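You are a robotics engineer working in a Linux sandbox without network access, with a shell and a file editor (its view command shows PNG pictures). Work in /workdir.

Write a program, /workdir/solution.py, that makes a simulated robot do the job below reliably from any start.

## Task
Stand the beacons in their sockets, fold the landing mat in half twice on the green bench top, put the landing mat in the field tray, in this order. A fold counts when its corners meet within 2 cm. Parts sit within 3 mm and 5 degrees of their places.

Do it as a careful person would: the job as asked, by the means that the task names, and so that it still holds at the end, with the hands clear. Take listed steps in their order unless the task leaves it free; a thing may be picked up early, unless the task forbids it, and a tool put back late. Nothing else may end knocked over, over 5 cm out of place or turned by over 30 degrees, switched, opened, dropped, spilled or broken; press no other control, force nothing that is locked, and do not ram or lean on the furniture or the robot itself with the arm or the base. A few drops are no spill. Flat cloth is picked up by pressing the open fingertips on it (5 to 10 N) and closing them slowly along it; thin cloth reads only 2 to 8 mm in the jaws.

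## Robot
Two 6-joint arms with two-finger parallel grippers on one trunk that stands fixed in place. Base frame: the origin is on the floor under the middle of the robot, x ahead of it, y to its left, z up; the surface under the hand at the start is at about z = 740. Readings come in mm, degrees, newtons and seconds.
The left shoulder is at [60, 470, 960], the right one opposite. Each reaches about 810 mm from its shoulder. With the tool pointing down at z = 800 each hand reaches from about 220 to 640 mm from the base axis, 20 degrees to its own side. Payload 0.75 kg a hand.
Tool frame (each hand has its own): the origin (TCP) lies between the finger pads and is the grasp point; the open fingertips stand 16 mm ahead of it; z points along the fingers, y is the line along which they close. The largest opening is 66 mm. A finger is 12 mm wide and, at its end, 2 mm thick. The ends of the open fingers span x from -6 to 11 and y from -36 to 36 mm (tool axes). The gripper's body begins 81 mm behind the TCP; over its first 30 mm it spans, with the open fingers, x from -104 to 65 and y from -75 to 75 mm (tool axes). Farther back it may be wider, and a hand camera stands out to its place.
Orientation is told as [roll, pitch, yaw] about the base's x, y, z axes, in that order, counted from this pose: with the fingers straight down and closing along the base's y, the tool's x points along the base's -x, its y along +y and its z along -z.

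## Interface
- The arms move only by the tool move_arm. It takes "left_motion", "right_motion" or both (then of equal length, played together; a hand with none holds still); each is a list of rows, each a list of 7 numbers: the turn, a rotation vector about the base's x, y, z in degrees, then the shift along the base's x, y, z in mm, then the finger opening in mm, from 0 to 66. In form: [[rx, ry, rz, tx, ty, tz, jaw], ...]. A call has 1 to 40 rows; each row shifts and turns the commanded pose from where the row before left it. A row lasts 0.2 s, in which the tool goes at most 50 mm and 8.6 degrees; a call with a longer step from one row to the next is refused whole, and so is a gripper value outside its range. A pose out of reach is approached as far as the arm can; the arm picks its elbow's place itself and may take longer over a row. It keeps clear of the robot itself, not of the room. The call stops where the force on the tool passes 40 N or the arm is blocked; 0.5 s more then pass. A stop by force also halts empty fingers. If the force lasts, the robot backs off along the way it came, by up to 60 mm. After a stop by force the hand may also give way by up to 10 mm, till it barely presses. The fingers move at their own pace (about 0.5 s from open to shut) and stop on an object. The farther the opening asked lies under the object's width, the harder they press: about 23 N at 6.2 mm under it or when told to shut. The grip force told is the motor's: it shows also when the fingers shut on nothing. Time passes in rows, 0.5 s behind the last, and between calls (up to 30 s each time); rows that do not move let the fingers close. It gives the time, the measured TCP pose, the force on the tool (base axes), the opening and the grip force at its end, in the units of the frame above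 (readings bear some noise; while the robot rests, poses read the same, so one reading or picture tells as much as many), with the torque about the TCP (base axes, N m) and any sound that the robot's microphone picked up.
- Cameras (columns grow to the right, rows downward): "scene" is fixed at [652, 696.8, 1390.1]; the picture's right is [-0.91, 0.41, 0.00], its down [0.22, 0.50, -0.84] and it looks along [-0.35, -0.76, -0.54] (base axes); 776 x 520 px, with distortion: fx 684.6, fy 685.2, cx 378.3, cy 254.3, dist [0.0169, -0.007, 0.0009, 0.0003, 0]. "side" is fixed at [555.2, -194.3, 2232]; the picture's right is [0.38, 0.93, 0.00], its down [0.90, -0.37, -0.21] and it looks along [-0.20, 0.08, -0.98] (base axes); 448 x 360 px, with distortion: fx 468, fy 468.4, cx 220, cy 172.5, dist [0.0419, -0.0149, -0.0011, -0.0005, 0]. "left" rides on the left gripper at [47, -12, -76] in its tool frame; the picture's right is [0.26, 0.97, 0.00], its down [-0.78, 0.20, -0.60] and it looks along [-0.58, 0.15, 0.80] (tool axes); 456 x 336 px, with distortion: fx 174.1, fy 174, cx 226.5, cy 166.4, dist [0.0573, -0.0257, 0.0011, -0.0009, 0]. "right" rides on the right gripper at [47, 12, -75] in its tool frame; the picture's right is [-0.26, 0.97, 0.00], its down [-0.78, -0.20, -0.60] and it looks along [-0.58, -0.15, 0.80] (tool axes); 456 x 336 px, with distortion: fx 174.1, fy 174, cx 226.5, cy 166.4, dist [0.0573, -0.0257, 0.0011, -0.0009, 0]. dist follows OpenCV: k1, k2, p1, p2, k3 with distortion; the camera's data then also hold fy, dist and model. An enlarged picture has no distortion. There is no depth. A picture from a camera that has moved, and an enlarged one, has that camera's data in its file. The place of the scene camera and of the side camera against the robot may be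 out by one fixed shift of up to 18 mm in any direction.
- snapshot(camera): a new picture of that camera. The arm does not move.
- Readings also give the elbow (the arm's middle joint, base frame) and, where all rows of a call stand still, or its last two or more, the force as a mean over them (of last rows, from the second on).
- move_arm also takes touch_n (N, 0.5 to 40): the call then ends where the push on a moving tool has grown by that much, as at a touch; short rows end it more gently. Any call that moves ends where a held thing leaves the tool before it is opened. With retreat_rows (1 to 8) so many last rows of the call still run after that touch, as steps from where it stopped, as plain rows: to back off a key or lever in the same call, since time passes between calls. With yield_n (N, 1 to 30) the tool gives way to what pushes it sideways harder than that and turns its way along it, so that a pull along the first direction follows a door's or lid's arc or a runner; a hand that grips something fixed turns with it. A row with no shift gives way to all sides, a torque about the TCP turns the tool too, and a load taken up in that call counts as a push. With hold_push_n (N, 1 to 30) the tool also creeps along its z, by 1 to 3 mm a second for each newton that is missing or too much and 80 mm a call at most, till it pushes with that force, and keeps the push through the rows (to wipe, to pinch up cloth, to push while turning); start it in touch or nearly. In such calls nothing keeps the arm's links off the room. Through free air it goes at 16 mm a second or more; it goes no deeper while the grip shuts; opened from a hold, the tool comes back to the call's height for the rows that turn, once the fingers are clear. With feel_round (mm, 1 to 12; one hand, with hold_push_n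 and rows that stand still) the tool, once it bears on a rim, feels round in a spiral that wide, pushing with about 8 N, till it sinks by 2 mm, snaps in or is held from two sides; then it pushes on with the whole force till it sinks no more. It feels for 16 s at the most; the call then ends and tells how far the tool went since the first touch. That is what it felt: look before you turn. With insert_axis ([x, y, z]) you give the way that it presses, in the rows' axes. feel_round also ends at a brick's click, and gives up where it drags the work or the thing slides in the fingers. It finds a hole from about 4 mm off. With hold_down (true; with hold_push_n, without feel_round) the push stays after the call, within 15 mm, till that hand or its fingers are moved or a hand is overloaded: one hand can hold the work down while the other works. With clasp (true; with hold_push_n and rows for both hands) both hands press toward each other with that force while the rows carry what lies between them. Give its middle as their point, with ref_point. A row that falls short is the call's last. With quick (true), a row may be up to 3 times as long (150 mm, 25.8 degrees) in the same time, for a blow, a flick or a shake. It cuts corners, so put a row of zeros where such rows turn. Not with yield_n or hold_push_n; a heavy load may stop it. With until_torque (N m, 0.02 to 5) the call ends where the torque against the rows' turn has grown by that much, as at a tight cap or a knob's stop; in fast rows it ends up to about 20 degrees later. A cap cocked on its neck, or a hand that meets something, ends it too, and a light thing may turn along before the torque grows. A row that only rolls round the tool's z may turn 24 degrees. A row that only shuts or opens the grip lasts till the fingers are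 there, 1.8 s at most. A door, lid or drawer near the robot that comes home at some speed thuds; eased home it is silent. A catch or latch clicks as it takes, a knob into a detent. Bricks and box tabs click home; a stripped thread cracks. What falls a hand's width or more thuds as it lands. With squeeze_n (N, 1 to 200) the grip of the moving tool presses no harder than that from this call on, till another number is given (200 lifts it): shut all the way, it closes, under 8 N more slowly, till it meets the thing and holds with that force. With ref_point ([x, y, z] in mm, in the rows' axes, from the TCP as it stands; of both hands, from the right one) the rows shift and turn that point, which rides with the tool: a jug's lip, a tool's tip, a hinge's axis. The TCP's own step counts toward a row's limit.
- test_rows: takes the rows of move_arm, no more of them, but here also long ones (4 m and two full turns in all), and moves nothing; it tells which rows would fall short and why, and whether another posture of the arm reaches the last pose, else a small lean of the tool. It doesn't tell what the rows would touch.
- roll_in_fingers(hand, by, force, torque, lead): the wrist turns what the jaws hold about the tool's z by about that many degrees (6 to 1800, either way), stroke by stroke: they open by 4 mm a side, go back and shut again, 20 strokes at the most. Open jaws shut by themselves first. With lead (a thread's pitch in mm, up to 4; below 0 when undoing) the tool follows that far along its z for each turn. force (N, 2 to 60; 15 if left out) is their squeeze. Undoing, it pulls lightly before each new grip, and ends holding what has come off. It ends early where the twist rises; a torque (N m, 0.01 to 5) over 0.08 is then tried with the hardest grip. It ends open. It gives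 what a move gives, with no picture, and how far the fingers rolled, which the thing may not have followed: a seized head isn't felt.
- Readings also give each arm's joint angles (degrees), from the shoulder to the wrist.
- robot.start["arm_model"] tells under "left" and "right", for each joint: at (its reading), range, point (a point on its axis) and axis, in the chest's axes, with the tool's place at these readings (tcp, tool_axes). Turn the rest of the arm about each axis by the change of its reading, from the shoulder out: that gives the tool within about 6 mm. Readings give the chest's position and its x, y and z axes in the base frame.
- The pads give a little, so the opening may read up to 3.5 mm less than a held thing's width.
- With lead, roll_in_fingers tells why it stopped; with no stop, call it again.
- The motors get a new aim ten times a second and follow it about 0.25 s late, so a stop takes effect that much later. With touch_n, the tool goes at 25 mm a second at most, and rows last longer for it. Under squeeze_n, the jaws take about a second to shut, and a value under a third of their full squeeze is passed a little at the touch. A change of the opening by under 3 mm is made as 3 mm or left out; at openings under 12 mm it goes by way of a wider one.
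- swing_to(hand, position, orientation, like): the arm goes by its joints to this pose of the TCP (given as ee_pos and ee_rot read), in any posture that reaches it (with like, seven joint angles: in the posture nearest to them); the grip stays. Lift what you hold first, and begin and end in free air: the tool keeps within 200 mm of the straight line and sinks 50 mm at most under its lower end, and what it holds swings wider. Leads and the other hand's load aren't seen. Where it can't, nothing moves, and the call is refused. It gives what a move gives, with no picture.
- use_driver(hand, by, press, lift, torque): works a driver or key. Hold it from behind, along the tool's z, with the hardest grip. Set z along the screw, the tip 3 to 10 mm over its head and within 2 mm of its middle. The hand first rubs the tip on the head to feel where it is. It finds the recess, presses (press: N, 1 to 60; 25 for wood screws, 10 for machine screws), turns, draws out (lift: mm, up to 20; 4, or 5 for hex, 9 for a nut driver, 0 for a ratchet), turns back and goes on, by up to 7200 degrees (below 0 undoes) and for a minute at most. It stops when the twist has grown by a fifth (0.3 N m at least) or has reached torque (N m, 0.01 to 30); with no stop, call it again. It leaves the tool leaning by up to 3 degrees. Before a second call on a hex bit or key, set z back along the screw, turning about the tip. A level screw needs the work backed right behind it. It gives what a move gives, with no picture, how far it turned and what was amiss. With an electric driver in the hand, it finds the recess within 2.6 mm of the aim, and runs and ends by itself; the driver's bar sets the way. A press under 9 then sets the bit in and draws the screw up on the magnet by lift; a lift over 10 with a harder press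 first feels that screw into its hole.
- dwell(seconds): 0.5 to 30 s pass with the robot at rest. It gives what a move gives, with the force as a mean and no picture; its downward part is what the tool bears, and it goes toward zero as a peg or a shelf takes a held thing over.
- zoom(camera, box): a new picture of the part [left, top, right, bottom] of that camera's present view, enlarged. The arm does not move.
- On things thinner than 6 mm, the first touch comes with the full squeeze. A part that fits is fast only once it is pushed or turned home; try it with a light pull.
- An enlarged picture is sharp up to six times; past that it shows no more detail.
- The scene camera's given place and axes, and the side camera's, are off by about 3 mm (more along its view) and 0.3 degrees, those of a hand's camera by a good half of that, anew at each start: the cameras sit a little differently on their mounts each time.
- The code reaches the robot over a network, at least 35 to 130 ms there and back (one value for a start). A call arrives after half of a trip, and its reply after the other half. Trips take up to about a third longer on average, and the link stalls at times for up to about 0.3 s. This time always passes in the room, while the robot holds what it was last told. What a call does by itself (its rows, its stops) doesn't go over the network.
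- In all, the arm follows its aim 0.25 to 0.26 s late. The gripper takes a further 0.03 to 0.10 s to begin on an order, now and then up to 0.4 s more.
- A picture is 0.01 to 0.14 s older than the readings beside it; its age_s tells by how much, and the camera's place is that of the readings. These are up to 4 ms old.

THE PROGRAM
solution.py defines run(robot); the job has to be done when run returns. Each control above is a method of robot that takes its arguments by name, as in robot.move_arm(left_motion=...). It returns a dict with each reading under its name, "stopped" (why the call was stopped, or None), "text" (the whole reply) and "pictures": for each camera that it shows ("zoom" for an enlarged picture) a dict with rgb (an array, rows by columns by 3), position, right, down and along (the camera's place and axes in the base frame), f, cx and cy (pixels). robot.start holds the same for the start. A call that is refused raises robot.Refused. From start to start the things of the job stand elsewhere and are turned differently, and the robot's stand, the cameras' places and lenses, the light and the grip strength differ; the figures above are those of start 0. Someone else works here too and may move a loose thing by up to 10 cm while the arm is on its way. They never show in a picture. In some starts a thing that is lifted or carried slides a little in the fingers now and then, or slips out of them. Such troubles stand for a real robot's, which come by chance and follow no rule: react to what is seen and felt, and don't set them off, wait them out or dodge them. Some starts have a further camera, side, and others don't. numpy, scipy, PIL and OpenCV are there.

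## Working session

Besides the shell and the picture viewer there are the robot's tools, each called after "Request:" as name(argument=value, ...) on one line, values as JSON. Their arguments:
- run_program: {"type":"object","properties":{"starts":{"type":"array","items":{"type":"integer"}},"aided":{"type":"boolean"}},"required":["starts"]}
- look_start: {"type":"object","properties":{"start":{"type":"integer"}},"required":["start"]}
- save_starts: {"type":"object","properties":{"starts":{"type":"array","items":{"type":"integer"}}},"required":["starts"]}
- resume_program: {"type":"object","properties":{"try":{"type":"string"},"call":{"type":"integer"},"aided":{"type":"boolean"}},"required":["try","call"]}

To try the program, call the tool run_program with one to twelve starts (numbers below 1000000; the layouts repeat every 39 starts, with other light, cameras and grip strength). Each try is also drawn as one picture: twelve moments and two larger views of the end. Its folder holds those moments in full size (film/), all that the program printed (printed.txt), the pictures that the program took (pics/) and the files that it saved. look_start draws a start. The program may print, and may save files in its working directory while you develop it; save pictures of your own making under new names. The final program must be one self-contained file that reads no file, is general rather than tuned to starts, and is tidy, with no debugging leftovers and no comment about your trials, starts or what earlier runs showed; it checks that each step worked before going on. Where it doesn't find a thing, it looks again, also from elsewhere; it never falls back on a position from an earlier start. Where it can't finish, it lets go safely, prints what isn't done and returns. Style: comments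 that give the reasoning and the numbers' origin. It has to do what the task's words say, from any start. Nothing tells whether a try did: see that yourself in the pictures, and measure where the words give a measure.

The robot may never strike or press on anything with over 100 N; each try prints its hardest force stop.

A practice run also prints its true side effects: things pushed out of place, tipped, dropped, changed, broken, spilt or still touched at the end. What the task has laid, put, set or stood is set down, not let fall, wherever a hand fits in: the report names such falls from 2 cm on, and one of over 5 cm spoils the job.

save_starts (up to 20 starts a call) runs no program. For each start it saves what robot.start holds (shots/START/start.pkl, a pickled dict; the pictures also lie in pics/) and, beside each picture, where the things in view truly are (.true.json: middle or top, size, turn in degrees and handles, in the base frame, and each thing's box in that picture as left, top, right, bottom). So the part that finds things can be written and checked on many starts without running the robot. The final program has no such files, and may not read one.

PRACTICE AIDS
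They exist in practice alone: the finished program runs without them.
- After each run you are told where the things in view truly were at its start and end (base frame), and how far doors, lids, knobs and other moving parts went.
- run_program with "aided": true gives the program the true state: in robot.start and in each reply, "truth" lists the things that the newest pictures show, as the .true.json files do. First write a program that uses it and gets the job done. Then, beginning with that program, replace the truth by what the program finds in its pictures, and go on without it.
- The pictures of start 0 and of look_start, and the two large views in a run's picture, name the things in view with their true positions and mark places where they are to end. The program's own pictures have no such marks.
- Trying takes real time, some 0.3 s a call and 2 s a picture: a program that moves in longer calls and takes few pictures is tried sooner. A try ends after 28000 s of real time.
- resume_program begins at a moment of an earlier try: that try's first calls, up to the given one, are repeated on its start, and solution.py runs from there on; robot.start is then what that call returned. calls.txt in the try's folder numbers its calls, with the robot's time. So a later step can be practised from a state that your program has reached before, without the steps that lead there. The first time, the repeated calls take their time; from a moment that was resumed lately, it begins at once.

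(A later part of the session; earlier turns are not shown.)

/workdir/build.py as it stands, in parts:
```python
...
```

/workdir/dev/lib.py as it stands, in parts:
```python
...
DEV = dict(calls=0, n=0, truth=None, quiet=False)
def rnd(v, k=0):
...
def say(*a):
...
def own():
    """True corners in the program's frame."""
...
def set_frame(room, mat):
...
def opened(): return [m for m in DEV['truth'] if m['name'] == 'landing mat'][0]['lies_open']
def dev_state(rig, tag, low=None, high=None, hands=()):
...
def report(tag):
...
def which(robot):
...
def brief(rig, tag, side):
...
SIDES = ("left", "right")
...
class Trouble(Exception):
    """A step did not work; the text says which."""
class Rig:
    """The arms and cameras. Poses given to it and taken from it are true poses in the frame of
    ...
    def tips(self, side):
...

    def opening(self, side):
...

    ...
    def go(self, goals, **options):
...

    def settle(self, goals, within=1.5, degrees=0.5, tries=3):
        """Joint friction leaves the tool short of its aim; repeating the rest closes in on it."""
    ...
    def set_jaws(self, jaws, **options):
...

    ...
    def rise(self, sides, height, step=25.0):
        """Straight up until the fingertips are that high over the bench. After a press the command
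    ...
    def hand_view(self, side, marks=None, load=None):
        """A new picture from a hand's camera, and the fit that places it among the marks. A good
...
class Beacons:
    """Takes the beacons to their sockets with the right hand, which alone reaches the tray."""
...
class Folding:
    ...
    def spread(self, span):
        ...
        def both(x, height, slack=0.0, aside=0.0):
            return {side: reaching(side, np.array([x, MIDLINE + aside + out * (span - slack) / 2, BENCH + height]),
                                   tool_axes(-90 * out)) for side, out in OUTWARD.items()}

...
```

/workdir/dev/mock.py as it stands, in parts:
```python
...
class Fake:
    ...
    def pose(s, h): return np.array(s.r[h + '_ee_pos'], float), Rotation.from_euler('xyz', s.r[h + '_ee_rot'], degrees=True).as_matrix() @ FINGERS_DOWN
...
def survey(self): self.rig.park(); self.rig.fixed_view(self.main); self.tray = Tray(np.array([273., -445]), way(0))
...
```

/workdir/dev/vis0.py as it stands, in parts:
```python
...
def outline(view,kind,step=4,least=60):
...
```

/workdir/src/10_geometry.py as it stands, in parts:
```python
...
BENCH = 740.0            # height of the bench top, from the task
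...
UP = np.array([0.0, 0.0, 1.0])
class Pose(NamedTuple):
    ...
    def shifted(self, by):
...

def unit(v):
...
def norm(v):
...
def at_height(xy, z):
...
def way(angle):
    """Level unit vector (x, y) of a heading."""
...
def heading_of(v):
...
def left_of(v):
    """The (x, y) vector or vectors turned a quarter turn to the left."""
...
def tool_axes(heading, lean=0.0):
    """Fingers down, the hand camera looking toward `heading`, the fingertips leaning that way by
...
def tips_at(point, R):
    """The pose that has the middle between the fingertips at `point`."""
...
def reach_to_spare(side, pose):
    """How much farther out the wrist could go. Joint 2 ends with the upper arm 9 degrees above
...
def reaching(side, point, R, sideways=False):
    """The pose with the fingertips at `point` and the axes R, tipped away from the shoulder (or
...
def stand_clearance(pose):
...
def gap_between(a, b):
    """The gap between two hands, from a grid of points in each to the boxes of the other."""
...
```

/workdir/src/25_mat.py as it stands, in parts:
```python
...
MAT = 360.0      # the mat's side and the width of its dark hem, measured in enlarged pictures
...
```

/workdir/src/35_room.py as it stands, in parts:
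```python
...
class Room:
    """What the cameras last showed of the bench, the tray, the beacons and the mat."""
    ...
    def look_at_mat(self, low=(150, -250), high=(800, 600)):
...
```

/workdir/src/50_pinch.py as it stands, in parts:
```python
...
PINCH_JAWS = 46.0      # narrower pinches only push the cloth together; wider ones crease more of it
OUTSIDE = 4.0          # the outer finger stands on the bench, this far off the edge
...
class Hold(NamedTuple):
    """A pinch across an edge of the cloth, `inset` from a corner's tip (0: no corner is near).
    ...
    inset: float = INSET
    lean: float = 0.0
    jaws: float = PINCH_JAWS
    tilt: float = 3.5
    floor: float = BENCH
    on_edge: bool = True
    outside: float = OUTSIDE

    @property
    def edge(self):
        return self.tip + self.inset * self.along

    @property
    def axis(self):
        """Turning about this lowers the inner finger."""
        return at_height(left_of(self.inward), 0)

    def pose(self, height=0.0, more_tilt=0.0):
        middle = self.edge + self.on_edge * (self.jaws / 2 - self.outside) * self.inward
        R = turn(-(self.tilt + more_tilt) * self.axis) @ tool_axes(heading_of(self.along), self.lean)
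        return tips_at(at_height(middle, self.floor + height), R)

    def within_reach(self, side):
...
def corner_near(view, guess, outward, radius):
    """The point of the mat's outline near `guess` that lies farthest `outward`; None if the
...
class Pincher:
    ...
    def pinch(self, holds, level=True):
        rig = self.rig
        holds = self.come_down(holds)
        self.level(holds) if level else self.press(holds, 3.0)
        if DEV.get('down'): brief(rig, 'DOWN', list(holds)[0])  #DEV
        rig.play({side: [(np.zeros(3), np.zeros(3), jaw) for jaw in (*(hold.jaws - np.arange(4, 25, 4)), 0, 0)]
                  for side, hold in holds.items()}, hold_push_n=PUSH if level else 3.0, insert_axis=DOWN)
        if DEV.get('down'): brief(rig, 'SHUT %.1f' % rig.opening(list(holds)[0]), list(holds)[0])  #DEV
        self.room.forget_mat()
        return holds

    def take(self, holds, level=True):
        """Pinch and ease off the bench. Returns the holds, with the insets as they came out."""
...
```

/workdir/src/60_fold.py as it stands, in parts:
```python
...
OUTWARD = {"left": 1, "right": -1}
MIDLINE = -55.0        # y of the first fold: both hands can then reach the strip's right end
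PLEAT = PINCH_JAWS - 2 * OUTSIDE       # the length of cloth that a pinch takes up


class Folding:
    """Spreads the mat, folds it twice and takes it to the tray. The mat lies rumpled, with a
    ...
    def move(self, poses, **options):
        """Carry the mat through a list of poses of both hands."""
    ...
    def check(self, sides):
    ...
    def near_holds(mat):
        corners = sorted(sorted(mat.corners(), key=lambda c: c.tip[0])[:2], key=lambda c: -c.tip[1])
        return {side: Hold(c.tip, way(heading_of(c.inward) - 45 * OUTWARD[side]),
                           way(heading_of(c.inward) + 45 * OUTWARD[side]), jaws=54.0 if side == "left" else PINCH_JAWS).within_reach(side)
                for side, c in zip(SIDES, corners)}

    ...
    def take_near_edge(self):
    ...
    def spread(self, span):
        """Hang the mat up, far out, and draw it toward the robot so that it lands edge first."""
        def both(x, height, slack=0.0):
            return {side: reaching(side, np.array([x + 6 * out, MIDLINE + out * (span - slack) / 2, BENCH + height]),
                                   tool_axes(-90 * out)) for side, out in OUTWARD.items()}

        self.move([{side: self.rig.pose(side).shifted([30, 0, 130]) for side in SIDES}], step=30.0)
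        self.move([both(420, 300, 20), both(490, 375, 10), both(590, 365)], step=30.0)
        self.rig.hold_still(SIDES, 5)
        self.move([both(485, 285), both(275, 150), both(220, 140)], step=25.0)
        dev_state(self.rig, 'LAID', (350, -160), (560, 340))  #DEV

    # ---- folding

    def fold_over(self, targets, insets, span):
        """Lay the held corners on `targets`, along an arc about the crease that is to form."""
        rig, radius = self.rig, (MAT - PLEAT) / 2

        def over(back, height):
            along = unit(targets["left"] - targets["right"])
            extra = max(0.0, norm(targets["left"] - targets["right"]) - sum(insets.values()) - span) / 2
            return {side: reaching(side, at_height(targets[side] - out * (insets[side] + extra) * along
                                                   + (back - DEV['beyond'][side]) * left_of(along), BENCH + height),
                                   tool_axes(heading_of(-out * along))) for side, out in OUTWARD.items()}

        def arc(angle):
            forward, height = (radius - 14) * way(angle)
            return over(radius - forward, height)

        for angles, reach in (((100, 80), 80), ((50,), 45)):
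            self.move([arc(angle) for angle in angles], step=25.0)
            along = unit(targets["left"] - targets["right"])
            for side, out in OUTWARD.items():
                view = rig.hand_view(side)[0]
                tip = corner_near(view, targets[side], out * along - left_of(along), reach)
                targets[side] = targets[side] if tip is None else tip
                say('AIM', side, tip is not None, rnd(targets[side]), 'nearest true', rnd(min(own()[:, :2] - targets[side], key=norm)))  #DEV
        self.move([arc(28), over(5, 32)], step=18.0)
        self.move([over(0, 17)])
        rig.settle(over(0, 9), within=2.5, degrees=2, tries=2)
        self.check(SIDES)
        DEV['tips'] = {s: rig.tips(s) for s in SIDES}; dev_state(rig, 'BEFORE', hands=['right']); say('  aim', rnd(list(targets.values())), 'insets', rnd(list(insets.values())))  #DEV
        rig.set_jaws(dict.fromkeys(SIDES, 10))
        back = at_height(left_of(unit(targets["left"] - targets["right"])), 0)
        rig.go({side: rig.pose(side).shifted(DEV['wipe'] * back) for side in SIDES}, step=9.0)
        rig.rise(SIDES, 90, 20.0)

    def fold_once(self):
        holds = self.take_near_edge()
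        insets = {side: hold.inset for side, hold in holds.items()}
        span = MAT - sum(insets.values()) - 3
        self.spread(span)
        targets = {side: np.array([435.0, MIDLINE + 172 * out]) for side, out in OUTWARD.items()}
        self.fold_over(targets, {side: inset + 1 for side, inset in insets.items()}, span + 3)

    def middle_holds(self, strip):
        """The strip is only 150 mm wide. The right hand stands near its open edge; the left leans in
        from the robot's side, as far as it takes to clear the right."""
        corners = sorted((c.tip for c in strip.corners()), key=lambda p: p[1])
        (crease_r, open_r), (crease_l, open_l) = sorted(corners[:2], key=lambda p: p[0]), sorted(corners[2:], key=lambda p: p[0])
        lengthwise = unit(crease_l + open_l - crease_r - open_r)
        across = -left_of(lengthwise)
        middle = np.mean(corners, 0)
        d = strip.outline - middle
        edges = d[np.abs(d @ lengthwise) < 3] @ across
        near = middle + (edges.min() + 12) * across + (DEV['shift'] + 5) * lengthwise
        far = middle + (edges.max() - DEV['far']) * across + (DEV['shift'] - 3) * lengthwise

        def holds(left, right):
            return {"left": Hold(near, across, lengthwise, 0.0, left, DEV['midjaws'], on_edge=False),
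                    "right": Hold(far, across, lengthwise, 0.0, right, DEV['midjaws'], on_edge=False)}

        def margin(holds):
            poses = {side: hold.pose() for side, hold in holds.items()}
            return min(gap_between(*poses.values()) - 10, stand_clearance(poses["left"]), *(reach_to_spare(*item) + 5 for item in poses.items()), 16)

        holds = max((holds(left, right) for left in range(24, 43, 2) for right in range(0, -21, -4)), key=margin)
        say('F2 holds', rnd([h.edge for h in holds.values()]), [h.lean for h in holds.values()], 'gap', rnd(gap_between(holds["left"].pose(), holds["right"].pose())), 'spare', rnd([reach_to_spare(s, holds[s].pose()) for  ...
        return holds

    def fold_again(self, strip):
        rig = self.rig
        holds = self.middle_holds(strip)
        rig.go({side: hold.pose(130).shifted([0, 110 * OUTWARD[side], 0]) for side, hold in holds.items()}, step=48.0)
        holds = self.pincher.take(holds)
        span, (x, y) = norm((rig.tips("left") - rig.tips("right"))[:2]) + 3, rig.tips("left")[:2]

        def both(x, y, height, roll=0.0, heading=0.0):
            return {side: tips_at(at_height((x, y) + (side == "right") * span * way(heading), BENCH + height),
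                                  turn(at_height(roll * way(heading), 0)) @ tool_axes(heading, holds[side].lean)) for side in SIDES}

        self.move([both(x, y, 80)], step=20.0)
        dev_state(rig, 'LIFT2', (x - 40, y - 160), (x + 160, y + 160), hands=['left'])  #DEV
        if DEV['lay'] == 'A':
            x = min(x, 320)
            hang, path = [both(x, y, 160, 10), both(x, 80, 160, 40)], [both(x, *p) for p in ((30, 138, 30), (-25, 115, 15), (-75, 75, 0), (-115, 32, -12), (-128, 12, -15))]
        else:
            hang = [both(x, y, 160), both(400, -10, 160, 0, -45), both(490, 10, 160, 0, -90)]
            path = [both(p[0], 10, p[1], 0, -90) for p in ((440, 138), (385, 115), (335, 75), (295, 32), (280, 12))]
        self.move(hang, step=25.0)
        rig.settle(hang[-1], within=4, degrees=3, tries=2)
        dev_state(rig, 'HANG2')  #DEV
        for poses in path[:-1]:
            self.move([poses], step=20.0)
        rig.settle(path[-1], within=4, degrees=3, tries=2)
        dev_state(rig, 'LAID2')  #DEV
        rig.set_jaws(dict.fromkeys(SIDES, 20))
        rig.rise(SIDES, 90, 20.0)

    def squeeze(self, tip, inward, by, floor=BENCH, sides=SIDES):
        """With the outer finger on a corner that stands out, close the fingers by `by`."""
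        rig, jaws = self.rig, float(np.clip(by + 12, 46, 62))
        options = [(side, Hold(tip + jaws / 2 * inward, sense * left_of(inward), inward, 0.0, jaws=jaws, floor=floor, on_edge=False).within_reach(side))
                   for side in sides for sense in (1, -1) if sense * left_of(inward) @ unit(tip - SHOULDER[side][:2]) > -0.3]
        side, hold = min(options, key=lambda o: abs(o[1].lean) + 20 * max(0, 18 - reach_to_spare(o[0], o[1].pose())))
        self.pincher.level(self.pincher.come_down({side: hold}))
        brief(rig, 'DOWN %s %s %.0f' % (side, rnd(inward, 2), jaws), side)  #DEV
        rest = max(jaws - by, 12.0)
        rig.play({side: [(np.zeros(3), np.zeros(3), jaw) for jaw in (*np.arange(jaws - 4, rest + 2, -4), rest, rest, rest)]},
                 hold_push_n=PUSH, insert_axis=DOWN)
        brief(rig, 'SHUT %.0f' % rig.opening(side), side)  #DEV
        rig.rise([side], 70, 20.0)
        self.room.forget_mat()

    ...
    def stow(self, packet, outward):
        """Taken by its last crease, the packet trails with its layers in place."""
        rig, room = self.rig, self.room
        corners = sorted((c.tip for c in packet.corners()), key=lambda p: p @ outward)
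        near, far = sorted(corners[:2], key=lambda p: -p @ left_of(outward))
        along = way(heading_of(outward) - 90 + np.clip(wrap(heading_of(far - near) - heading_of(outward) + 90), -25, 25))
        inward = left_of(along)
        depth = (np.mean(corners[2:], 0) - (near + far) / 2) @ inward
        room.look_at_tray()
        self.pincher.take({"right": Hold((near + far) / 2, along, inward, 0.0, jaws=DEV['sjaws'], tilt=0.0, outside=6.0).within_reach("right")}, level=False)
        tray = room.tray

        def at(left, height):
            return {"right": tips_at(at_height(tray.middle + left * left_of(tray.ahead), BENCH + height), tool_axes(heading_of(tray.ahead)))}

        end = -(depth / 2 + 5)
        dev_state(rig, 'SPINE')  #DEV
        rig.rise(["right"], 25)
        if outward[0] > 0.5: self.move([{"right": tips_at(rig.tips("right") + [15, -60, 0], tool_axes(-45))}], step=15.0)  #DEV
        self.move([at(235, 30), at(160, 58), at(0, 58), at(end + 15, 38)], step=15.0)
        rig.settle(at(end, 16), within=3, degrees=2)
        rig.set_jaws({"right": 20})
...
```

View /workdir/view/a.png

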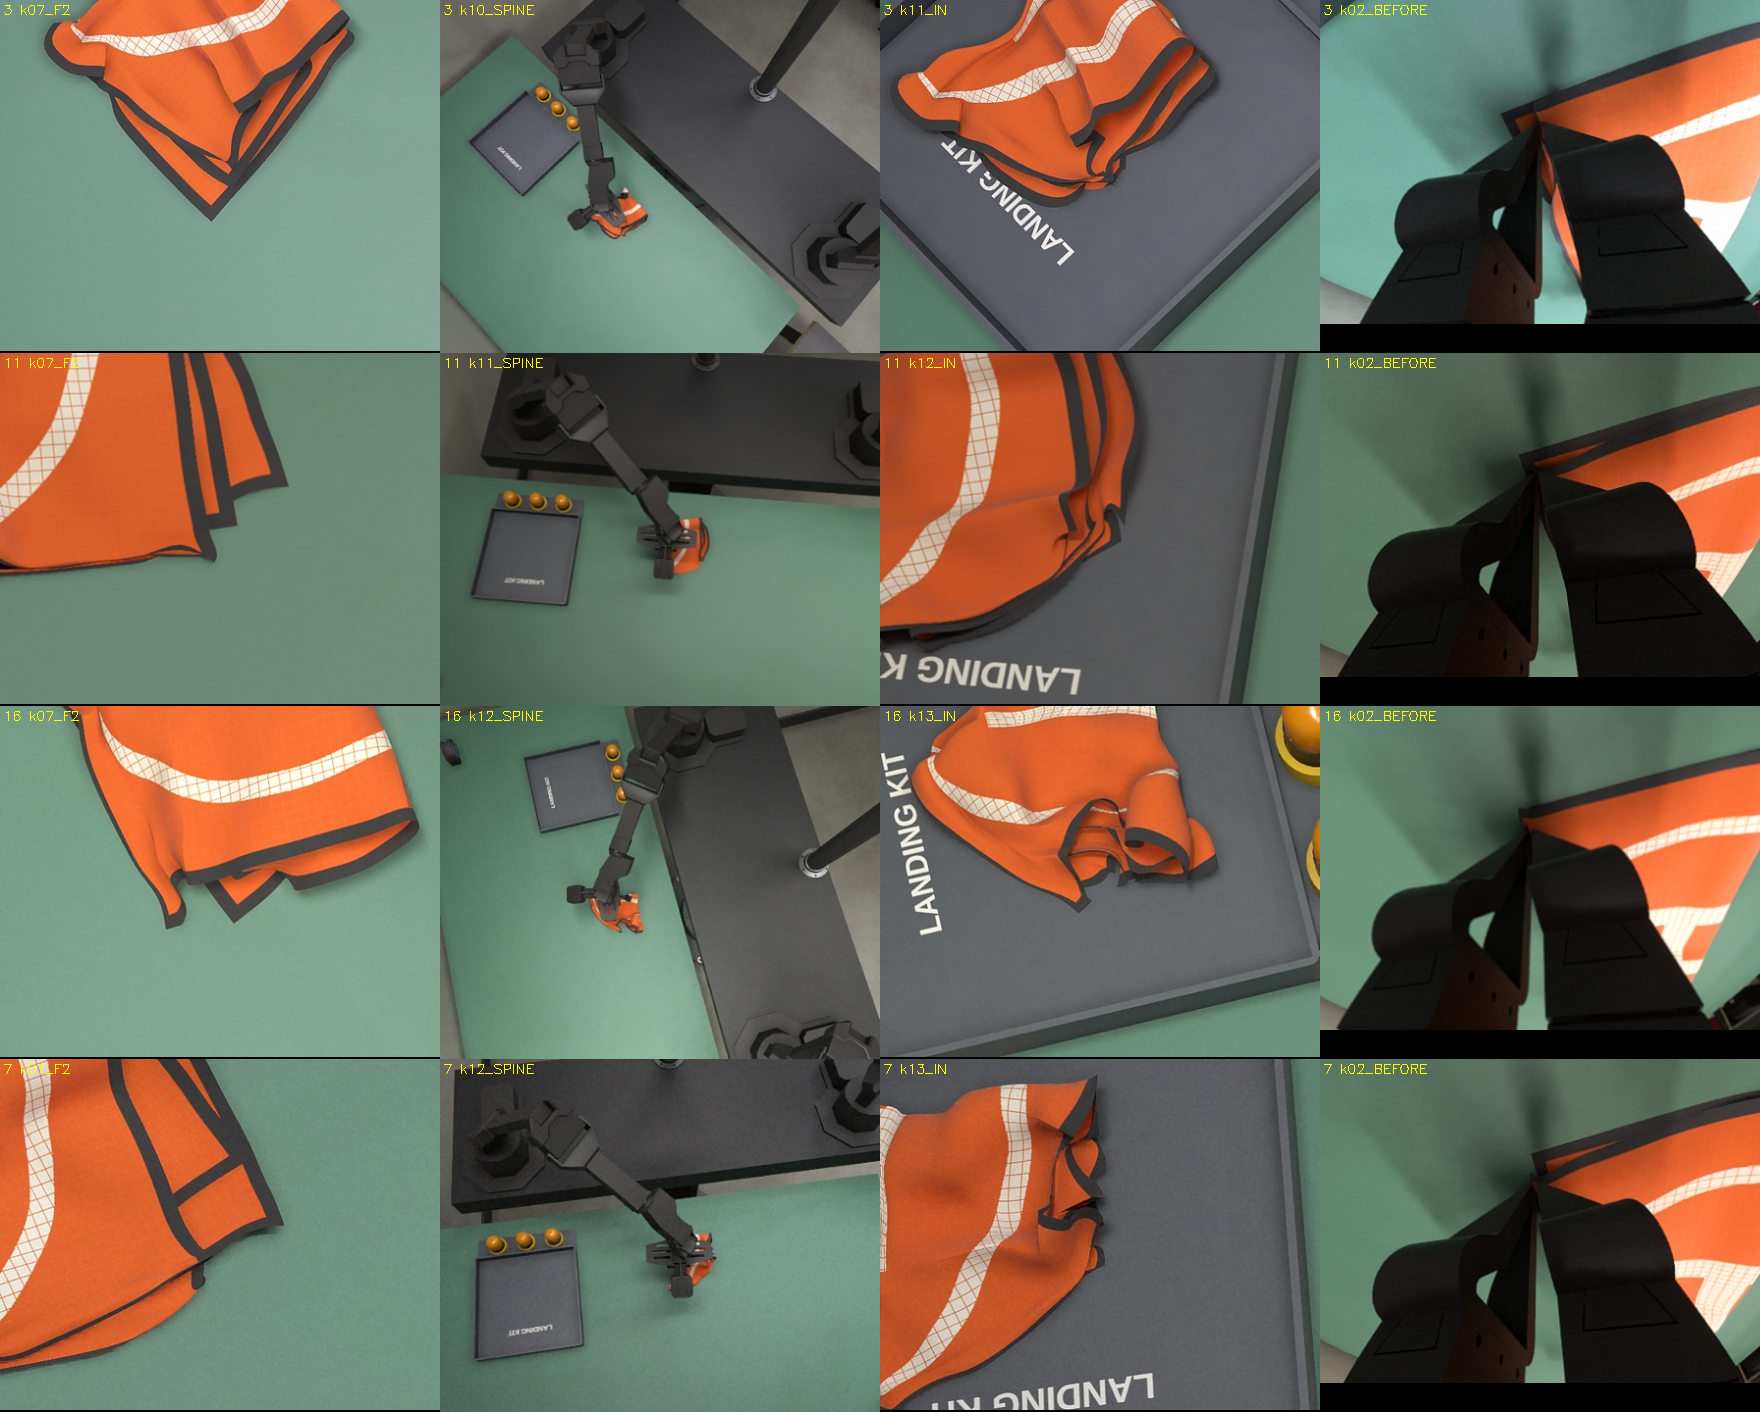

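```bash
cd /workdir && cp src/60_fold.py dev/old_60_029.py && python3 - <<'EOF'
s=open('src/60_fold.py').read()
a=s.index('    # ---- folding'); b=s.index('    def squeeze(')
new='''    # ---- folding

    def fold_over(self, targets, length, over):
        """Lay the held edge on the far one, along an arc about the crease that is to form.
        `targets` are the far corners, each with its way out, for the hands that look for them;
        `over(back, height)` gives both poses that far short of the targets."""
        rig = self.rig

        def arc(angle):
            forward, height = (length / 2 - 14) * way(angle)
            return length / 2 - forward, height

        for points, reach in (((arc(100), arc(80)), 80), ((arc(50),), 45), ((arc(28), (30, 40)), 22)):
            self.move([over(*point) for point in points], step=22.0)
            for side, (guess, outward) in targets.items():
                tip = corner_near(rig.hand_view(side)[0], guess, outward, reach)
                targets[side] = guess if tip is None else tip, outward
                say('AIM', side, tip is not None, rnd(targets[side][0]), 'nearest true', rnd(min(own()[:, :2] - targets[side][0], key=norm)))  #DEV
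        self.move([over(DEV['flop'] + 3, 24)])
        self.move([over(DEV['flop'], 14)])
        rig.settle(over(DEV['flop'], DEV['low']), within=2.5, degrees=2, tries=2)
        self.check(SIDES)
        dev_state(rig, 'BEFORE', hands=list(targets)); say('  aim', rnd([t[0] for t in targets.values()]))  #DEV
        rig.set_jaws(dict.fromkeys(SIDES, 10))
        if DEV['wipe']:
            ahead = over(DEV['flop'] - DEV['wipe'], DEV['low'])
            rig.go(ahead, step=9.0)
            dev_state(rig, 'WIPED')  #DEV
        rig.rise(SIDES, 90, 20.0)

    def fold_once(self):
        holds = self.take_near_edge()
        insets = {side: hold.inset + 1 for side, hold in holds.items()}
        span = MAT + 2 - sum(insets.values())
        self.spread(span - 3)
        targets = {side: (np.array([420.0, MIDLINE + 172 * out]), np.array([1.0, out])) for side, out in OUTWARD.items()}

        def over(back, height):
            edge = targets["left"][0] - targets["right"][0]
            along, extra = unit(edge), max(0.0, norm(edge) - sum(insets.values()) - span) / 2
            return {side: reaching(side, at_height(targets[side][0] - out * (insets[side] + extra) * along
                                                   + back * left_of(along), BENCH + height),
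                                   tool_axes(heading_of(-out * along))) for side, out in OUTWARD.items()}

        self.fold_over(targets, MAT - holds["left"].bite, over)

    def end_holds(self, strip):
        """The strip is only 155 mm wide. The right hand stands on its open corner; the left leans
        in from the robot's side to the crease, as far as it takes to clear the right."""
        corners = sorted((c.tip for c in strip.corners()), key=lambda p: p[1])
        (crease, pair), far_end = sorted(corners[:2], key=lambda p: p[0]), corners[2:]
        lengthwise = unit(sum(far_end) - crease - pair)
        across = -left_of(lengthwise)

        def holds(left, right):
            return {"left": Hold(crease + 15 * across, across, lengthwise, 0.0, left, DEV['jaws2'], outside=3.0),
                    "right": Hold(pair, across, lengthwise, -15.0, right, DEV['jaws2'], outside=3.0)}

        def margin(holds):
            poses = {side: hold.pose() for side, hold in holds.items()}
            return min(gap_between(*poses.values()) - 10, stand_clearance(poses["left"]),
                       *(reach_to_spare(*item) + 5 for item in poses.items()), 16)

        holds = max((holds(left, right) for right in range(0, -21, -4) for left in range(16, 43, 2)), key=margin)
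        say('F2 holds', rnd([h.edge for h in holds.values()]), [h.lean for h in holds.values()], 'gap', rnd(gap_between(holds["left"].pose(), holds["right"].pose())), 'spare', rnd([reach_to_spare(s, holds[s].pose()) for s in SIDES]), 'stand', rnd(stand_clearance(holds['left'].pose())))  #DEV
        return holds

    def fold_again(self, strip):
        """The right hand cannot reach the strip's left end, so the strip is first drawn to the right."""
        rig = self.rig
        holds = self.end_holds(strip)
        rig.go({side: hold.pose(130).shifted([0, 110 * OUTWARD[side], 0]) for side, hold in holds.items()}, step=48.0)
        DEV['down'] = True  #DEV
        holds = self.pincher.take(holds)
        DEV['down'] = False; brief(rig, 'EASED', 'right')  #DEV
        hold, grip = holds["right"], rig.tips("right")[:2]
        offsets = {"left": 0.985 * (rig.tips("left")[:2] - grip), "right": 0.0}

        def both(point, height):
            return {side: reaching(side, at_height(point + offsets[side], BENCH + height),
                                   tool_axes(heading_of(hold.along), holds[side].lean), sideways=True) for side in SIDES}

        drawn = grip - (grip[1] + 160) * hold.inward
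        self.move([both((grip + drawn) / 2, 60), both(drawn, 120)], step=20.0)
        dev_state(rig, 'DRAWN', hands=['right'])  #DEV
        targets = {"right": (drawn + 215 * hold.inward - hold.inset * hold.along, hold.inward + hold.along)}
        self.fold_over(targets, MAT - 8 - hold.bite,
                       lambda back, height: both(targets["right"][0] + hold.inset * hold.along - back * hold.inward, height))

'''
s=s[:a]+new+s[b:]
s=s.replace("MIDLINE = -55.0  ","MIDLINE = 55.0   ").replace("PLEAT = PINCH_JAWS - 2 * OUTSIDE       # the length of cloth that a pinch takes up\n","")
s=s.replace('jaws=54.0 if side == "left" else PINCH_JAWS)',"DEV['inset'], jaws=DEV['jaws1'])")
s=s.replace("np.array([x + 6 * out, MIDLINE","np.array([x, MIDLINE").replace("both(275, 150), both(220, 140)","both(270, 150), both(208, 140)")
s=s.replace('''        if outward[0] > 0.5: self.move([{"right": tips_at(rig.tips("right") + [15, -60, 0], tool_axes(-45))}], step=15.0)  #DEV\n''','')
s=s.replace("self.move([at(235, 30), at(160, 58), at(0, 58), at(end + 15, 38)], step=15.0)",
 """if DEV['over'] > 50: self.move([at(235, 30), at(160, 58), at(0, 58), at(end + 15, 38)], step=15.0)
        else: self.move([at(200, 20), at(150, 44), at(90, 44), at(40, 26), at(end + 15, 22)], step=15.0)""")
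open('src/60_fold.py','w').write(s)
p=open('src/50_pinch.py').read()
p=p.replace('''    @property
    def axis(self):''','''    @property
    def bite(self):
        """The length of cloth that the pinch takes up."""
        return self.jaws - self.outside

    @property
    def axis(self):''')
p=p.replace("brief(rig, 'DOWN', list(holds)[0])","brief(rig, 'DOWN', list(holds)[-1])").replace("rig.opening(list(holds)[0]), list(holds)[0])","rig.opening(list(holds)[-1]), list(holds)[-1])")
open('src/50_pinch.py','w').write(p)
EOF
cat > dev/e22.py <<'EOF'
STARTS = [1, 17, 3, 6, 7, 20, 11, 14, 16, 19, 24, 33]
def run(robot):
    try: job(robot)
    except Trouble as t: say('GAVE UP', t); print('GAVE UP', t)
def job(robot):
    n = STARTS.index(which(robot)); DEV['quiet'] = True
    DEV['jaws1'] = 54.0; DEV['inset'] = (13.0, 9.0)[n // 6]; DEV['sjaws'] = 32.0; DEV['over'] = (58, 44)[n // 2 % 2]
    DEV['low'], DEV['flop'], DEV['wipe'] = ((9, 12, 36), (4, 18, 48))[n % 2]
    DEV['jaws2'] = (66.0, 56.0)[n // 3 % 2]
    second = ((11, 14, 40), (6, 22, 54), (9, 3, 0))[n % 3]
    say('VAR inset', DEV['inset'], 'low', DEV['low'], 'jaws2', DEV['jaws2'], 'second', second, 'over', DEV['over'])
    rig = Rig(robot); room = Room(rig); room.survey(); set_frame(room, room.look_at_mat())
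    Beacons(rig, room).run(); say('BEACONS done', rig.readings['clock'])
    f = Folding(rig, room)
    f.fold_once()
    strip = f.look((200, -200), (600, 320)); t = own(); dev_state(rig, 'F1', (270, -140), (490, 250))
    say('FOLD1 err', rnd(t[0] - t[3]), rnd(t[1] - t[2]), 'open', opened())
    DEV['low'], DEV['flop'], DEV['wipe'] = second
    f.fold_again(strip)
    def look(tag, low=(200, -260), high=(560, 200)):
        packet = f.look(low, high); c = packet.outline.mean(0); dev_state(rig, tag, c - 110, c + 110); report(tag + '='); return packet
    packet = look('F2')
    if spread(own()) > 80: raise Trouble('fold 2')
    f.stow(packet, way(90)); c = room.tray.middle; look('IN', c - 140, c + 140)
EOF
cat dev/mock.py; cat src/25_mat.py src/35_room.py
```

```text
"""Dry run of the cloth code on an ideal robot with drawn pictures: catches typos only."""
import sys, os, pickle, numpy as np
os.makedirs('/tmp/mock', exist_ok=True); os.chdir('/tmp/mock'); os.system('rm -f *')
exec(open('/workdir/solution.py').read())
st = pickle.load(open('/workdir/shots/1/start.pkl', 'rb'))
SH = dict(flat=[(301, 219), (331, -110), (660, -80), (630, 250)], strip=[(300, 120), (300, -222), (450, -222), (450, 120)], packet=[(295, 10), (295, -130), (435, -130), (435, 10)])
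class Fake:
    class Refused(Exception): pass
    def __init__(s):
        s.start = dict(st); s.r = {k: v for k, v in st.items() if k != 'pictures'}; s.shape = 'flat'; s.start['truth'] = s.truth(); s.tq = 0
        s.cam = {}
        for h in SIDES:
            p, R = s.pose(h); c = st['pictures'][h]
            s.cam[h] = R.T @ (np.array(c['position']) - p), np.array([c[k] for k in ('right', 'down', 'along')]) @ R
    def truth(s): return [dict(name='landing mat', own_corners=[[*p, 740] for p in (SH[s.shape] if s.shape != 'packet' else [(435, 10), (405, 0), (415, -10), (420, 5)])], top_z=750, lies_open=.5)]
    def pose(s, h): return np.array(s.r[h + '_ee_pos'], float), Rotation.from_euler('xyz', s.r[h + '_ee_rot'], degrees=True).as_matrix() @ FINGERS_DOWN
    def move_arm(s, left_motion=None, right_motion=None, **o):
        assert left_motion is None or right_motion is None or len(left_motion) == len(right_motion)
        for h, rows in zip(SIDES, (left_motion, right_motion)):
            if rows is None: continue
            assert 1 <= len(rows) <= 40; p, R = s.pose(h)
            for r in rows:
                assert norm(r[:3]) <= 8.6 and norm(r[3:6]) <= 50 and 0 <= r[6] <= 66, r
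                p = p + r[3:6]; R = turn(r[:3]) @ R
            if 'hold_push_n' in o: p[2] = 740 - 16 * R[2, 2]
            w = np.array(rows[0][:3]); s.r[h + '_torque'] = list(-0.4 * unit(w) * (R[:, 2] @ np.cross(unit(w), UP) < 0))
            s.r[h + '_ee_pos'] = list(p); s.r[h + '_ee_rot'] = list(Rotation.from_matrix(R @ FINGERS_DOWN).as_euler('xyz', degrees=True))
            s.r[h + '_opening'] = max(rows[-1][6], 1.7); s.r[h + '_finger_force'] = 16; n = len(rows)
        s.r['clock'] += 0.2 * n + 0.5
        if left_motion and right_motion and s.r['left_opening'] < 2:
            if s.shape == 'flat' and s.r['left_ee_pos'][2] > 1000: s.shape = 'strip'
            if s.shape == 'strip' and norm(s.pose("left")[0] - s.pose("right")[0]) < 160 and s.r["left_ee_pos"][2] > 880: s.shape = 'packet'
        if s.shape == 'drag' and s.r['left_opening'] > 5: s.shape = 'packet'
        return dict(s.r, stopped=None, text='')
    def dwell(s, seconds): return dict(s.r, stopped=None, text='')
    def draw(s, c):
        v = View(c); w, h = v.size; u, t = np.meshgrid(np.arange(w * 1.), np.arange(h * 1.)); P = v.on_plane(np.c_[u.ravel(), t.ravel()])[:, :2]
        q = np.array(SH[s.shape], float); d = np.min([(P - a) @ left_of(unit(b - a)) for a, b in zip(q, np.roll(q, -1, 0))], 0)
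        im = np.where((d > 8)[:, None], [230, 105, 50], np.where((d > 0)[:, None], [60, 60, 62], [90, 125, 108]))
        return dict(c, rgb=im.reshape(h, w, 3).astype(np.uint8))
    def snapshot(s, camera):
        c = dict(st['pictures'][camera])
        if camera in SIDES:
            p, R = s.pose(camera); c['position'] = p + R @ s.cam[camera][0]; c['right'], c['down'], c['along'] = s.cam[camera][1] @ R.T
        return dict(pictures={camera: s.draw(c)}, truth=s.truth())
    def zoom(s, camera, box):
        c = dict(st['pictures'][camera]); k = c['rgb'].shape[1] / (box[2] - box[0]); c.update(f=c['f'] * k, fy=c['f'] * k, cx=(c['cx'] - box[0]) * k, cy=(c['cy'] - box[1]) * k, dist=[0] * 5)
        return dict(pictures={'zoom': s.draw(c)}, truth=s.truth())
def survey(self): self.rig.park(); self.rig.fixed_view(self.main); self.tray = Tray(np.array([273., -445]), way(0))
Room.survey = survey; Room.look_at_tray = lambda self: None; Beacons.run = lambda self: None; Beacons.check = lambda self: None
if 'STARTS' in globals():
    for n in map(int, sys.argv[1:] or [0]):
        which = lambda robot: STARTS[n]; run(Fake())
else: run(Fake())


# ---------------------------------------------------------------- the mat in a plan

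MAT = 360.0      # the mat's side and the width of its dark hem, measured in enlarged pictures
HEM = 8.0


class Corner(NamedTuple):
    """A corner of the mat's outline: its tip and the directions of its two edges. Seen from the
    tip, `port` is the edge on the left."""
    tip: np.ndarray
    port: np.ndarray
    starboard: np.ndarray

    @property
    def inward(self):
        return unit(self.port + self.starboard)


class Mat:
    """The mat's outline in a plan: the largest orange patch with its print and its hem."""

    def __init__(self, plan):
        self.plan = plan
        self.outline = None
        count, labels, stats, _ = cv2.connectedComponentsWithStats(
            morph(morph(plan.masks[ORANGE], cv2.MORPH_OPEN, 1), cv2.MORPH_CLOSE, 12).astype(np.uint8))
        if count < 2 or stats[1:, cv2.CC_STAT_AREA].max() < 4000:
            return
        cloth = labels == 1 + stats[1:, cv2.CC_STAT_AREA].argmax()
        # At a square corner the hem reaches 1.4 times its width beyond the orange.
        hem = morph(cloth, cv2.MORPH_DILATE, int(1.5 * HEM) + 2) & ~plan.masks[GREEN] & ~plan.masks[AMBER] & plan.known
        rim = max(cv2.findContours(morph(cloth | hem, cv2.MORPH_OPEN, 1).astype(np.uint8), cv2.RETR_EXTERNAL,
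                                   cv2.CHAIN_APPROX_NONE)[0], key=cv2.contourArea)
        if cv2.contourArea(rim, True) < 0:
            rim = rim[::-1]
        self.mask = cv2.fillPoly(np.zeros(cloth.shape, np.uint8), [rim], 1) > 0
        self.outline = rim[:, 0] + plan.low     # counterclockwise
        self.area = float(self.mask.sum())
        self.middle = np.argwhere(self.mask).mean(0)[::-1] + plan.low
        self.whole = not (morph(self.mask, cv2.MORPH_DILATE, 4) & ~plan.known).any()

    def corners(self):
        """The four corners of the largest quadrilateral in the outline, counterclockwise."""
        hull = np.sort(cv2.convexHull(self.outline.astype(np.float32), returnPoints=False)[:, 0])
        points = self.outline[hull]
        best, picked = -1.0, None
        for i in range(len(points)):
            for j in range(i + 2, len(points)):
                height = (points - points[i]) @ left_of(points[j] - points[i])
                if np.ptp(height) > best:
                    best, picked = np.ptp(height), (i, j, height.argmin(), height.argmax())
        return [self.corner_at(hull[k]) for k in sorted(picked)]

    def corner_at(self, index):
        n = len(self.outline)
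        tip = self.outline[index]
        edges = []
        for sense in (-1, 1):
            run = self.outline[(index + sense * np.arange(1, 70)) % n]
            run = run[(norm(run - tip) > 6) & (norm(run - tip) < 50)]
            edges.append(unit(run.mean(0) - tip) if len(run) else unit(self.middle - tip))
        return Corner(tip.astype(float), *edges)


# ---------------------------------------------------------------- what lies where

def box(low, high, z=BENCH):
    return np.array([(x, y, z) for x in (low[0], high[0]) for y in (low[1], high[1])], float)


class Room:
    """What the cameras last showed of the bench, the tray, the beacons and the mat."""

    def __init__(self, rig):
        self.rig = rig
        self.main = next(iter(rig.fixed))
        self.bench = self.cloth = np.zeros((0, 7))
        self.tray, self.beacons = None, []

    @property
    def marks(self):
        return np.vstack([self.bench, self.cloth] + ([self.tray.marks()] if self.tray else []))

    def forget_mat(self):
        """Once the mat has been touched, its old edges would mislead the hands' cameras."""
        self.cloth = self.cloth[:0]

    def survey(self):
        rig = self.rig
        rig.park()
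        whole = rig.fixed_view(self.main)
        self.bench = bench_marks(whole)
        self.cloth = edge_marks(whole, ORANGE, 9.0)
        for name in rig.fixed:
            if name != self.main:
                other = rig.fixed_view(name)
                rig.fixed_fits[name] = locate(other, self.marks, other.eye, (0.5, 15.0), (20, 12, 8, 5, 4))
                other.correct(turn(rig.fixed_fits[name].turn), rig.fixed_fits[name].shift, other.eye)  #DEV
                log_fit(rig, name, other, self.marks, rig.fixed_fits[name])  #DEV
        self.look_at_tray()

    def views_of(self, low, high, marks):
        """Pictures of a part of the bench, one after another for as long as more are asked for:
        from the fixed cameras, then from the right hand held high over it."""
        for name in self.rig.fixed:
            yield self.rig.fixed_view(name, box(low, high))
        for y in (-480.0, -250.0):
            self.rig.go({"right": Pose(np.array([340.0, y, 1040.0]), tool_axes(0, -15))}, step=48.0)
            yield self.rig.hand_view("right", marks)[0]

    def look_at_tray(self):
        low, high = (150, -800), (600, -150)
        for view in self.views_of(low, high, np.vstack([self.bench, self.cloth])):
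            tray = find_tray(view, low, high)
            if tray and view.name in self.rig.fixed:
                view = self.rig.fixed_view(view.name, box(tray.middle - 200, tray.middle + 160))
            tray = tray and fit_tray(view, tray)
            if tray:
                self.tray = tray
                say('tray', view.name, rnd(tray.origin, 1), rnd(heading_of(tray.ahead), 1))  #DEV
                return
        raise Trouble("the field tray was not found")

    def look_at_beacons(self):
        self.beacons = []
        for view in self.views_of((170, -800), (800, 100), self.marks):
            for foot in find_domes(view):
                if all(norm(foot - other) > 30 for other in self.beacons):
                    fitted = fit_dome(view, foot + 4 * UP * self.tray.covers(foot), 0.5)
                    self.beacons.append(foot if fitted is None else fitted)
            if len(self.beacons) >= 3:
                break
        say('beacons', rnd(self.beacons))  #DEV

    def free_spot(self, near):
        """The place on bare bench, 55 mm from everything, that is nearest to `near`."""
        low, high = near - 200, near + 200
        plan = Plan([self.rig.fixed_view(name, box(low, high)) for name in self.rig.fixed], low, high)
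        spots = np.argwhere(morph(plan.masks[GREEN] | ~plan.known, cv2.MORPH_ERODE, 55))[:, ::-1] + plan.low
        spots = spots[(spots[:, 0] > 280) & ~self.tray.covers(spots, 55)]
        return at_height(spots[norm(spots - near).argmin()] if len(spots) else near, BENCH)

    def look_at_mat(self, low=(150, -250), high=(800, 600)):
        views = [self.rig.fixed_view(name, box(low, high)) for name in self.rig.fixed]
        self.cloth = edge_marks(views[0], ORANGE, 9.0)
        mat = Mat(Plan(views, low, high))
        if mat.outline is not None: save_plan('mat', mat.plan, [mat.outline], [c.tip for c in mat.corners()]); say('mat', rnd([c.tip for c in mat.corners()]), 'area %.2f' % (mat.area / MAT**2), mat.whole)  #DEV
        return mat
```

```bash
cd /workdir && sed -i "s/strip=\[(300, 120), (300, -222), (450, -222), (450, 120)\], packet=\[(295, 10), (295, -130), (435, -130), (435, 10)\]/strip=[(295, 230), (295, -118), (450, -118), (450, 230)], packet=[(295, 55), (295, -100), (450, -100), (450, 55)]/; s/s.r\[\"left_ee_pos\"\]\[2\] > 880/s.r[\"left_ee_pos\"][2] > 840 and s.r['right_opening'] < 2/" dev/mock.py && ./build.py dev/e22.py && python3 dev/mock.py 0 2>&1 | tail -5; awk '/^FOLD1/{p=1} p' /tmp/mock/log.txt | grep -v "TRUE\|fit d\|hold_push" | cut -c1-170 | head -60
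```

```text
/workdir/solution.py 1645 lines
GAVE UP the mat was not found
FOLD1 err [-155, 0, 0] [-155, 0, 0] open 0.5
F2 holds [[311, -116], [435, -117]] [36, 0] gap 39 spare [7, 69] stand 16
 54 t=50 l [301.6,23.2,882.9] [4.3,-35.9,-2.6] F[0,1,0] o10.0 g16 | r [435.0,-198.0,886.0] [3.5,-0.0,0.0] F[0,0,0] o10.0 g16   
 55 t=51 l [301.6,-87.2,832.9] [6.8,-35.8,-4.0] F[0,1,0] o66.0 g16 | r [435.0,-88.5,835.9] [5.5,-0.0,0.0] F[0,0,0] o66.0 g16 squeeze_n  
  edge d17 off -2.0
  corner d19 [448, -118] was [450, -117]
 58 t=52 l [301.6,-89.2,797.9] [6.8,-35.8,-4.0] F[0,1,0] o66.0 g16 | r [433.0,-89.5,800.9] [5.5,0.0,0.0] F[0,0,0] o66.0 g16   
  edge d21 off 0.0
  edge d23 off 1.0
 61 t=52 l [301.6,-89.1,780.9] [6.2,-35.8,-3.6] F[0,1,0] o66.0 g16 | r [433.0,-88.4,783.9] [5.0,-0.0,-0.0] F[0,0,0] o66.0 g16   
 62 t=53 l [301.6,-89.0,772.9] [5.6,-35.9,-3.3] F[0,1,0] o66.0 g16 | r [433.0,-88.3,776.0] [4.5,-0.0,-0.0] F[0,0,0] o66.0 g16   
 63 t=54 l [301.6,-88.9,767.9] [4.9,-35.9,-2.9] F[0,1,0] o66.0 g16 | r [433.0,-88.1,771.0] [4.0,-0.0,-0.0] F[0,0,0] o66.0 g16   
 64 t=54 l [301.6,-88.8,764.9] [4.3,-35.9,-2.5] F[0,1,0] o66.0 g16 | r [433.0,-88.0,768.0] [3.5,-0.0,-0.0] F[0,0,0] o66.0 g16   
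  LEVEL left z 0.2 off -0.8 [(2.3, 0), (1.7, 0), (1.1, 0), (0.6, 0), (0.0, -40)]
  LEVEL right z 0.2 off -1.0 [(2.8, 0), (2.1, 0), (1.4, 0), (0.7, 0), (0.0, -40)]
  DOWN [[-137, 317, 0], [-138, -31, 0], [17, -31, 0], [18, 317, 0]] tips [433, -88, 0] spread 381
  SHUT 1.7 [[-137, 317, 0], [-138, -31, 0], [17, -31, 0], [18, 317, 0]] tips [433, -88, 0] spread 381
 74 t=66 l [301.6,-88.8,772.9] [0.0,-36.0,0.0] F[0,1,0] o1.7 g16 | r [433.0,-88.0,776.0] [0.0,-0.0,-0.0] F[0,0,0] o1.7 g16   
PINCH [('left', 1.7, 16, 0, [311, -89, 760]), ('right', 1.7, 16, -15, [433, -88, 760])]
  EASED [[-137, 317, 0], [-138, -31, 0], [17, -31, 0], [18, 317, 0]] tips [433, -88, 20] spread 381
 76 t=68 l [303.4,-155.5,871.8] [-28.8,-32.5,16.5] F[0,1,0] o1.7 g16 | r [433.0,-160.0,876.0] [-0.0,-0.0,0.0] F[0,0,0] o1.7 g16   
DRAWN [[435, 9, 0], [405, -1, 0], [415, -11, 0], [420, 4, 0]] tips [[313, -161, 120], [433, -160, 120]] far 15 open 0.5
 78 t=70 l [303.4,-67.6,881.5] [-0.0,-36.0,-0.0] F[0,1,0] o1.7 g16 | r [433.0,-66.8,884.5] [0.0,0.0,0.0] F[0,0,0] o1.7 g16   
  corner d24 [449, 53] was [448, 55]
AIM right True [449, 53] nearest true [-14, -44]
 80 t=71 l [304.4,-8.4,852.9] [0.0,-36.0,-0.0] F[0,1,0] o1.7 g16 | r [434.0,-9.8,855.8] [8.0,0.0,0.0] F[0,0,0] o1.7 g16   
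  corner d25 [450, 53] was [449, 53]
AIM right True [450, 53] nearest true [-15, -44]
 82 t=72 l [305.4,22.2,792.9] [0.0,-36.0,0.0] F[0,1,0] o1.7 g16 | r [435.0,18.6,795.4] [16.0,0.0,0.0] F[0,0,0] o1.7 g16   
  corner d26 [449, 53] was [450, 53]
AIM right False [450, 53] nearest true [-15, -44]
 84 t=73 l [305.4,35.2,776.9] [-0.0,-36.0,0.0] F[0,1,0] o1.7 g16 | r [435.0,30.5,779.0] [20.0,0.0,0.0] F[0,0,0] o1.7 g16   
 85 t=73 l [305.4,38.2,766.9] [-0.0,-36.0,-0.0] F[0,1,0] o1.7 g16 | r [435.0,33.5,769.0] [20.0,0.0,-0.0] F[0,0,0] o1.7 g16   
 86 t=74 l [305.4,38.2,763.9] [0.0,-36.0,-0.0] F[0,1,0] o1.7 g16 | r [435.0,33.5,766.0] [20.0,-0.0,-0.0] F[0,0,0] o1.7 g16   
BEFORE [[435, 9, 0], [405, -1, 0], [415, -11, 0], [420, 4, 0]] tips [[315, 38, 11], [435, 39, 11]] far 15 open 0.5
  aim [[450, 53]]
 88 t=75 l [305.4,38.2,763.9] [0.0,-36.0,-0.0] F[0,1,0] o10.0 g16 | r [435.0,33.5,766.0] [20.0,-0.0,-0.0] F[0,0,0] o10.0 g16   
 89 t=76 l [305.4,78.2,763.9] [0.0,-36.0,-0.0] F[0,1,0] o10.0 g16 | r [435.0,69.6,763.9] [36.0,0.0,0.0] F[0,0,0] o10.0 g16   
WIPED [[435, 9, 0], [405, -1, 0], [415, -11, 0], [420, 4, 0]] tips [[315, 78, 11], [435, 79, 11]] far 15 open 0.5
 91 t=78 l [305.4,78.2,842.9] [0.0,-36.0,-0.0] F[0,1,0] o10.0 g16 | r [435.0,69.6,842.9] [36.0,0.0,0.0] F[0,0,0] o10.0 g16   
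 92 t=82 l [235.0,625.0,1050.0] [-0.0,-0.0,0.0] F[0,1,0] o10.0 g16 | r [235.0,-625.0,1050.0] [0.0,-0.1,-0.1] F[0,0,0] o10.0 g16   
mat [[448, -100], [450, 52], [298, 55], [296, -98]] area 0.19 True
F2 [[435, 9, 0], [405, -1, 0], [415, -11, 0], [420, 4, 0]] tips [[235, 625, 294], [235, -625, 294]] far 15 open 0.5
F2= [[16, 9, 0], [-14, -1, 0], [-4, -11, 0], [1, 4, 0]] at [419, 1] spread 32 flat 32 open 0.5
 97 t=85 r [372.1,-89.6,836.0] [2.0,0.0,-0.7] F[0,0,0] o32.0 g16 squeeze_n  
  edge d29 off -1.0
 99 t=86 r [372.1,-90.6,801.0] [2.0,-0.0,-0.8] F[0,0,0] o32.0 g16   
  edge d31 off -0.0
 101 t=86 r [372.1,-90.4,784.0] [1.5,0.0,-0.8] F[0,0,0] o32.0 g16   
 102 t=87 r [372.1,-90.3,776.0] [1.0,0.0,-0.8] F[0,0,0] o32.0 g16   
 103 t=88 r [372.1,-90.1,771.0] [0.5,0.0,-0.8] F[0,0,0] o32.0 g16   
 104 t=88 r [372.1,-90.0,768.0] [-0.0,0.0,-0.8] F[0,0,0] o32.0 g16   
 107 t=94 r [372.1,-90.0,776.0] [-0.0,0.0,-0.8] F[0,0,0] o1.7 g16   
PINCH [('right', 1.7, 16, 0, [372, -90, 760])]
SPINE [[435, 9, 0], [405, -1, 0], [415, -11, 0], [420, 4, 0]] tips [[235, 625, 294], [372, -90, 20]] far 15 open 0.5
 109 t=101 r [426.0,-511.3,794.0] [-0.0,-0.0,-0.0] F[0,0,0] o1.7 g16   
 110 t=102 r [426.0,-526.3,772.0] [0.0,-0.0,0.0] F[0,0,0] o1.7 g16   
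 111 t=103 r [426.0,-526.3,772.0] [0.0,-0.0,0.0] F[0,0,0] o20.0 g16   
 112 t=104 r [426.0,-526.3,846.0] [0.0,-0.0,0.0] F[0,0,0] o20.0 g16   
 113 t=106 r [235.0,-625.0,1050.0] [0.0,0.0,0.0] F[0,0,0] o20.0 g16   
```

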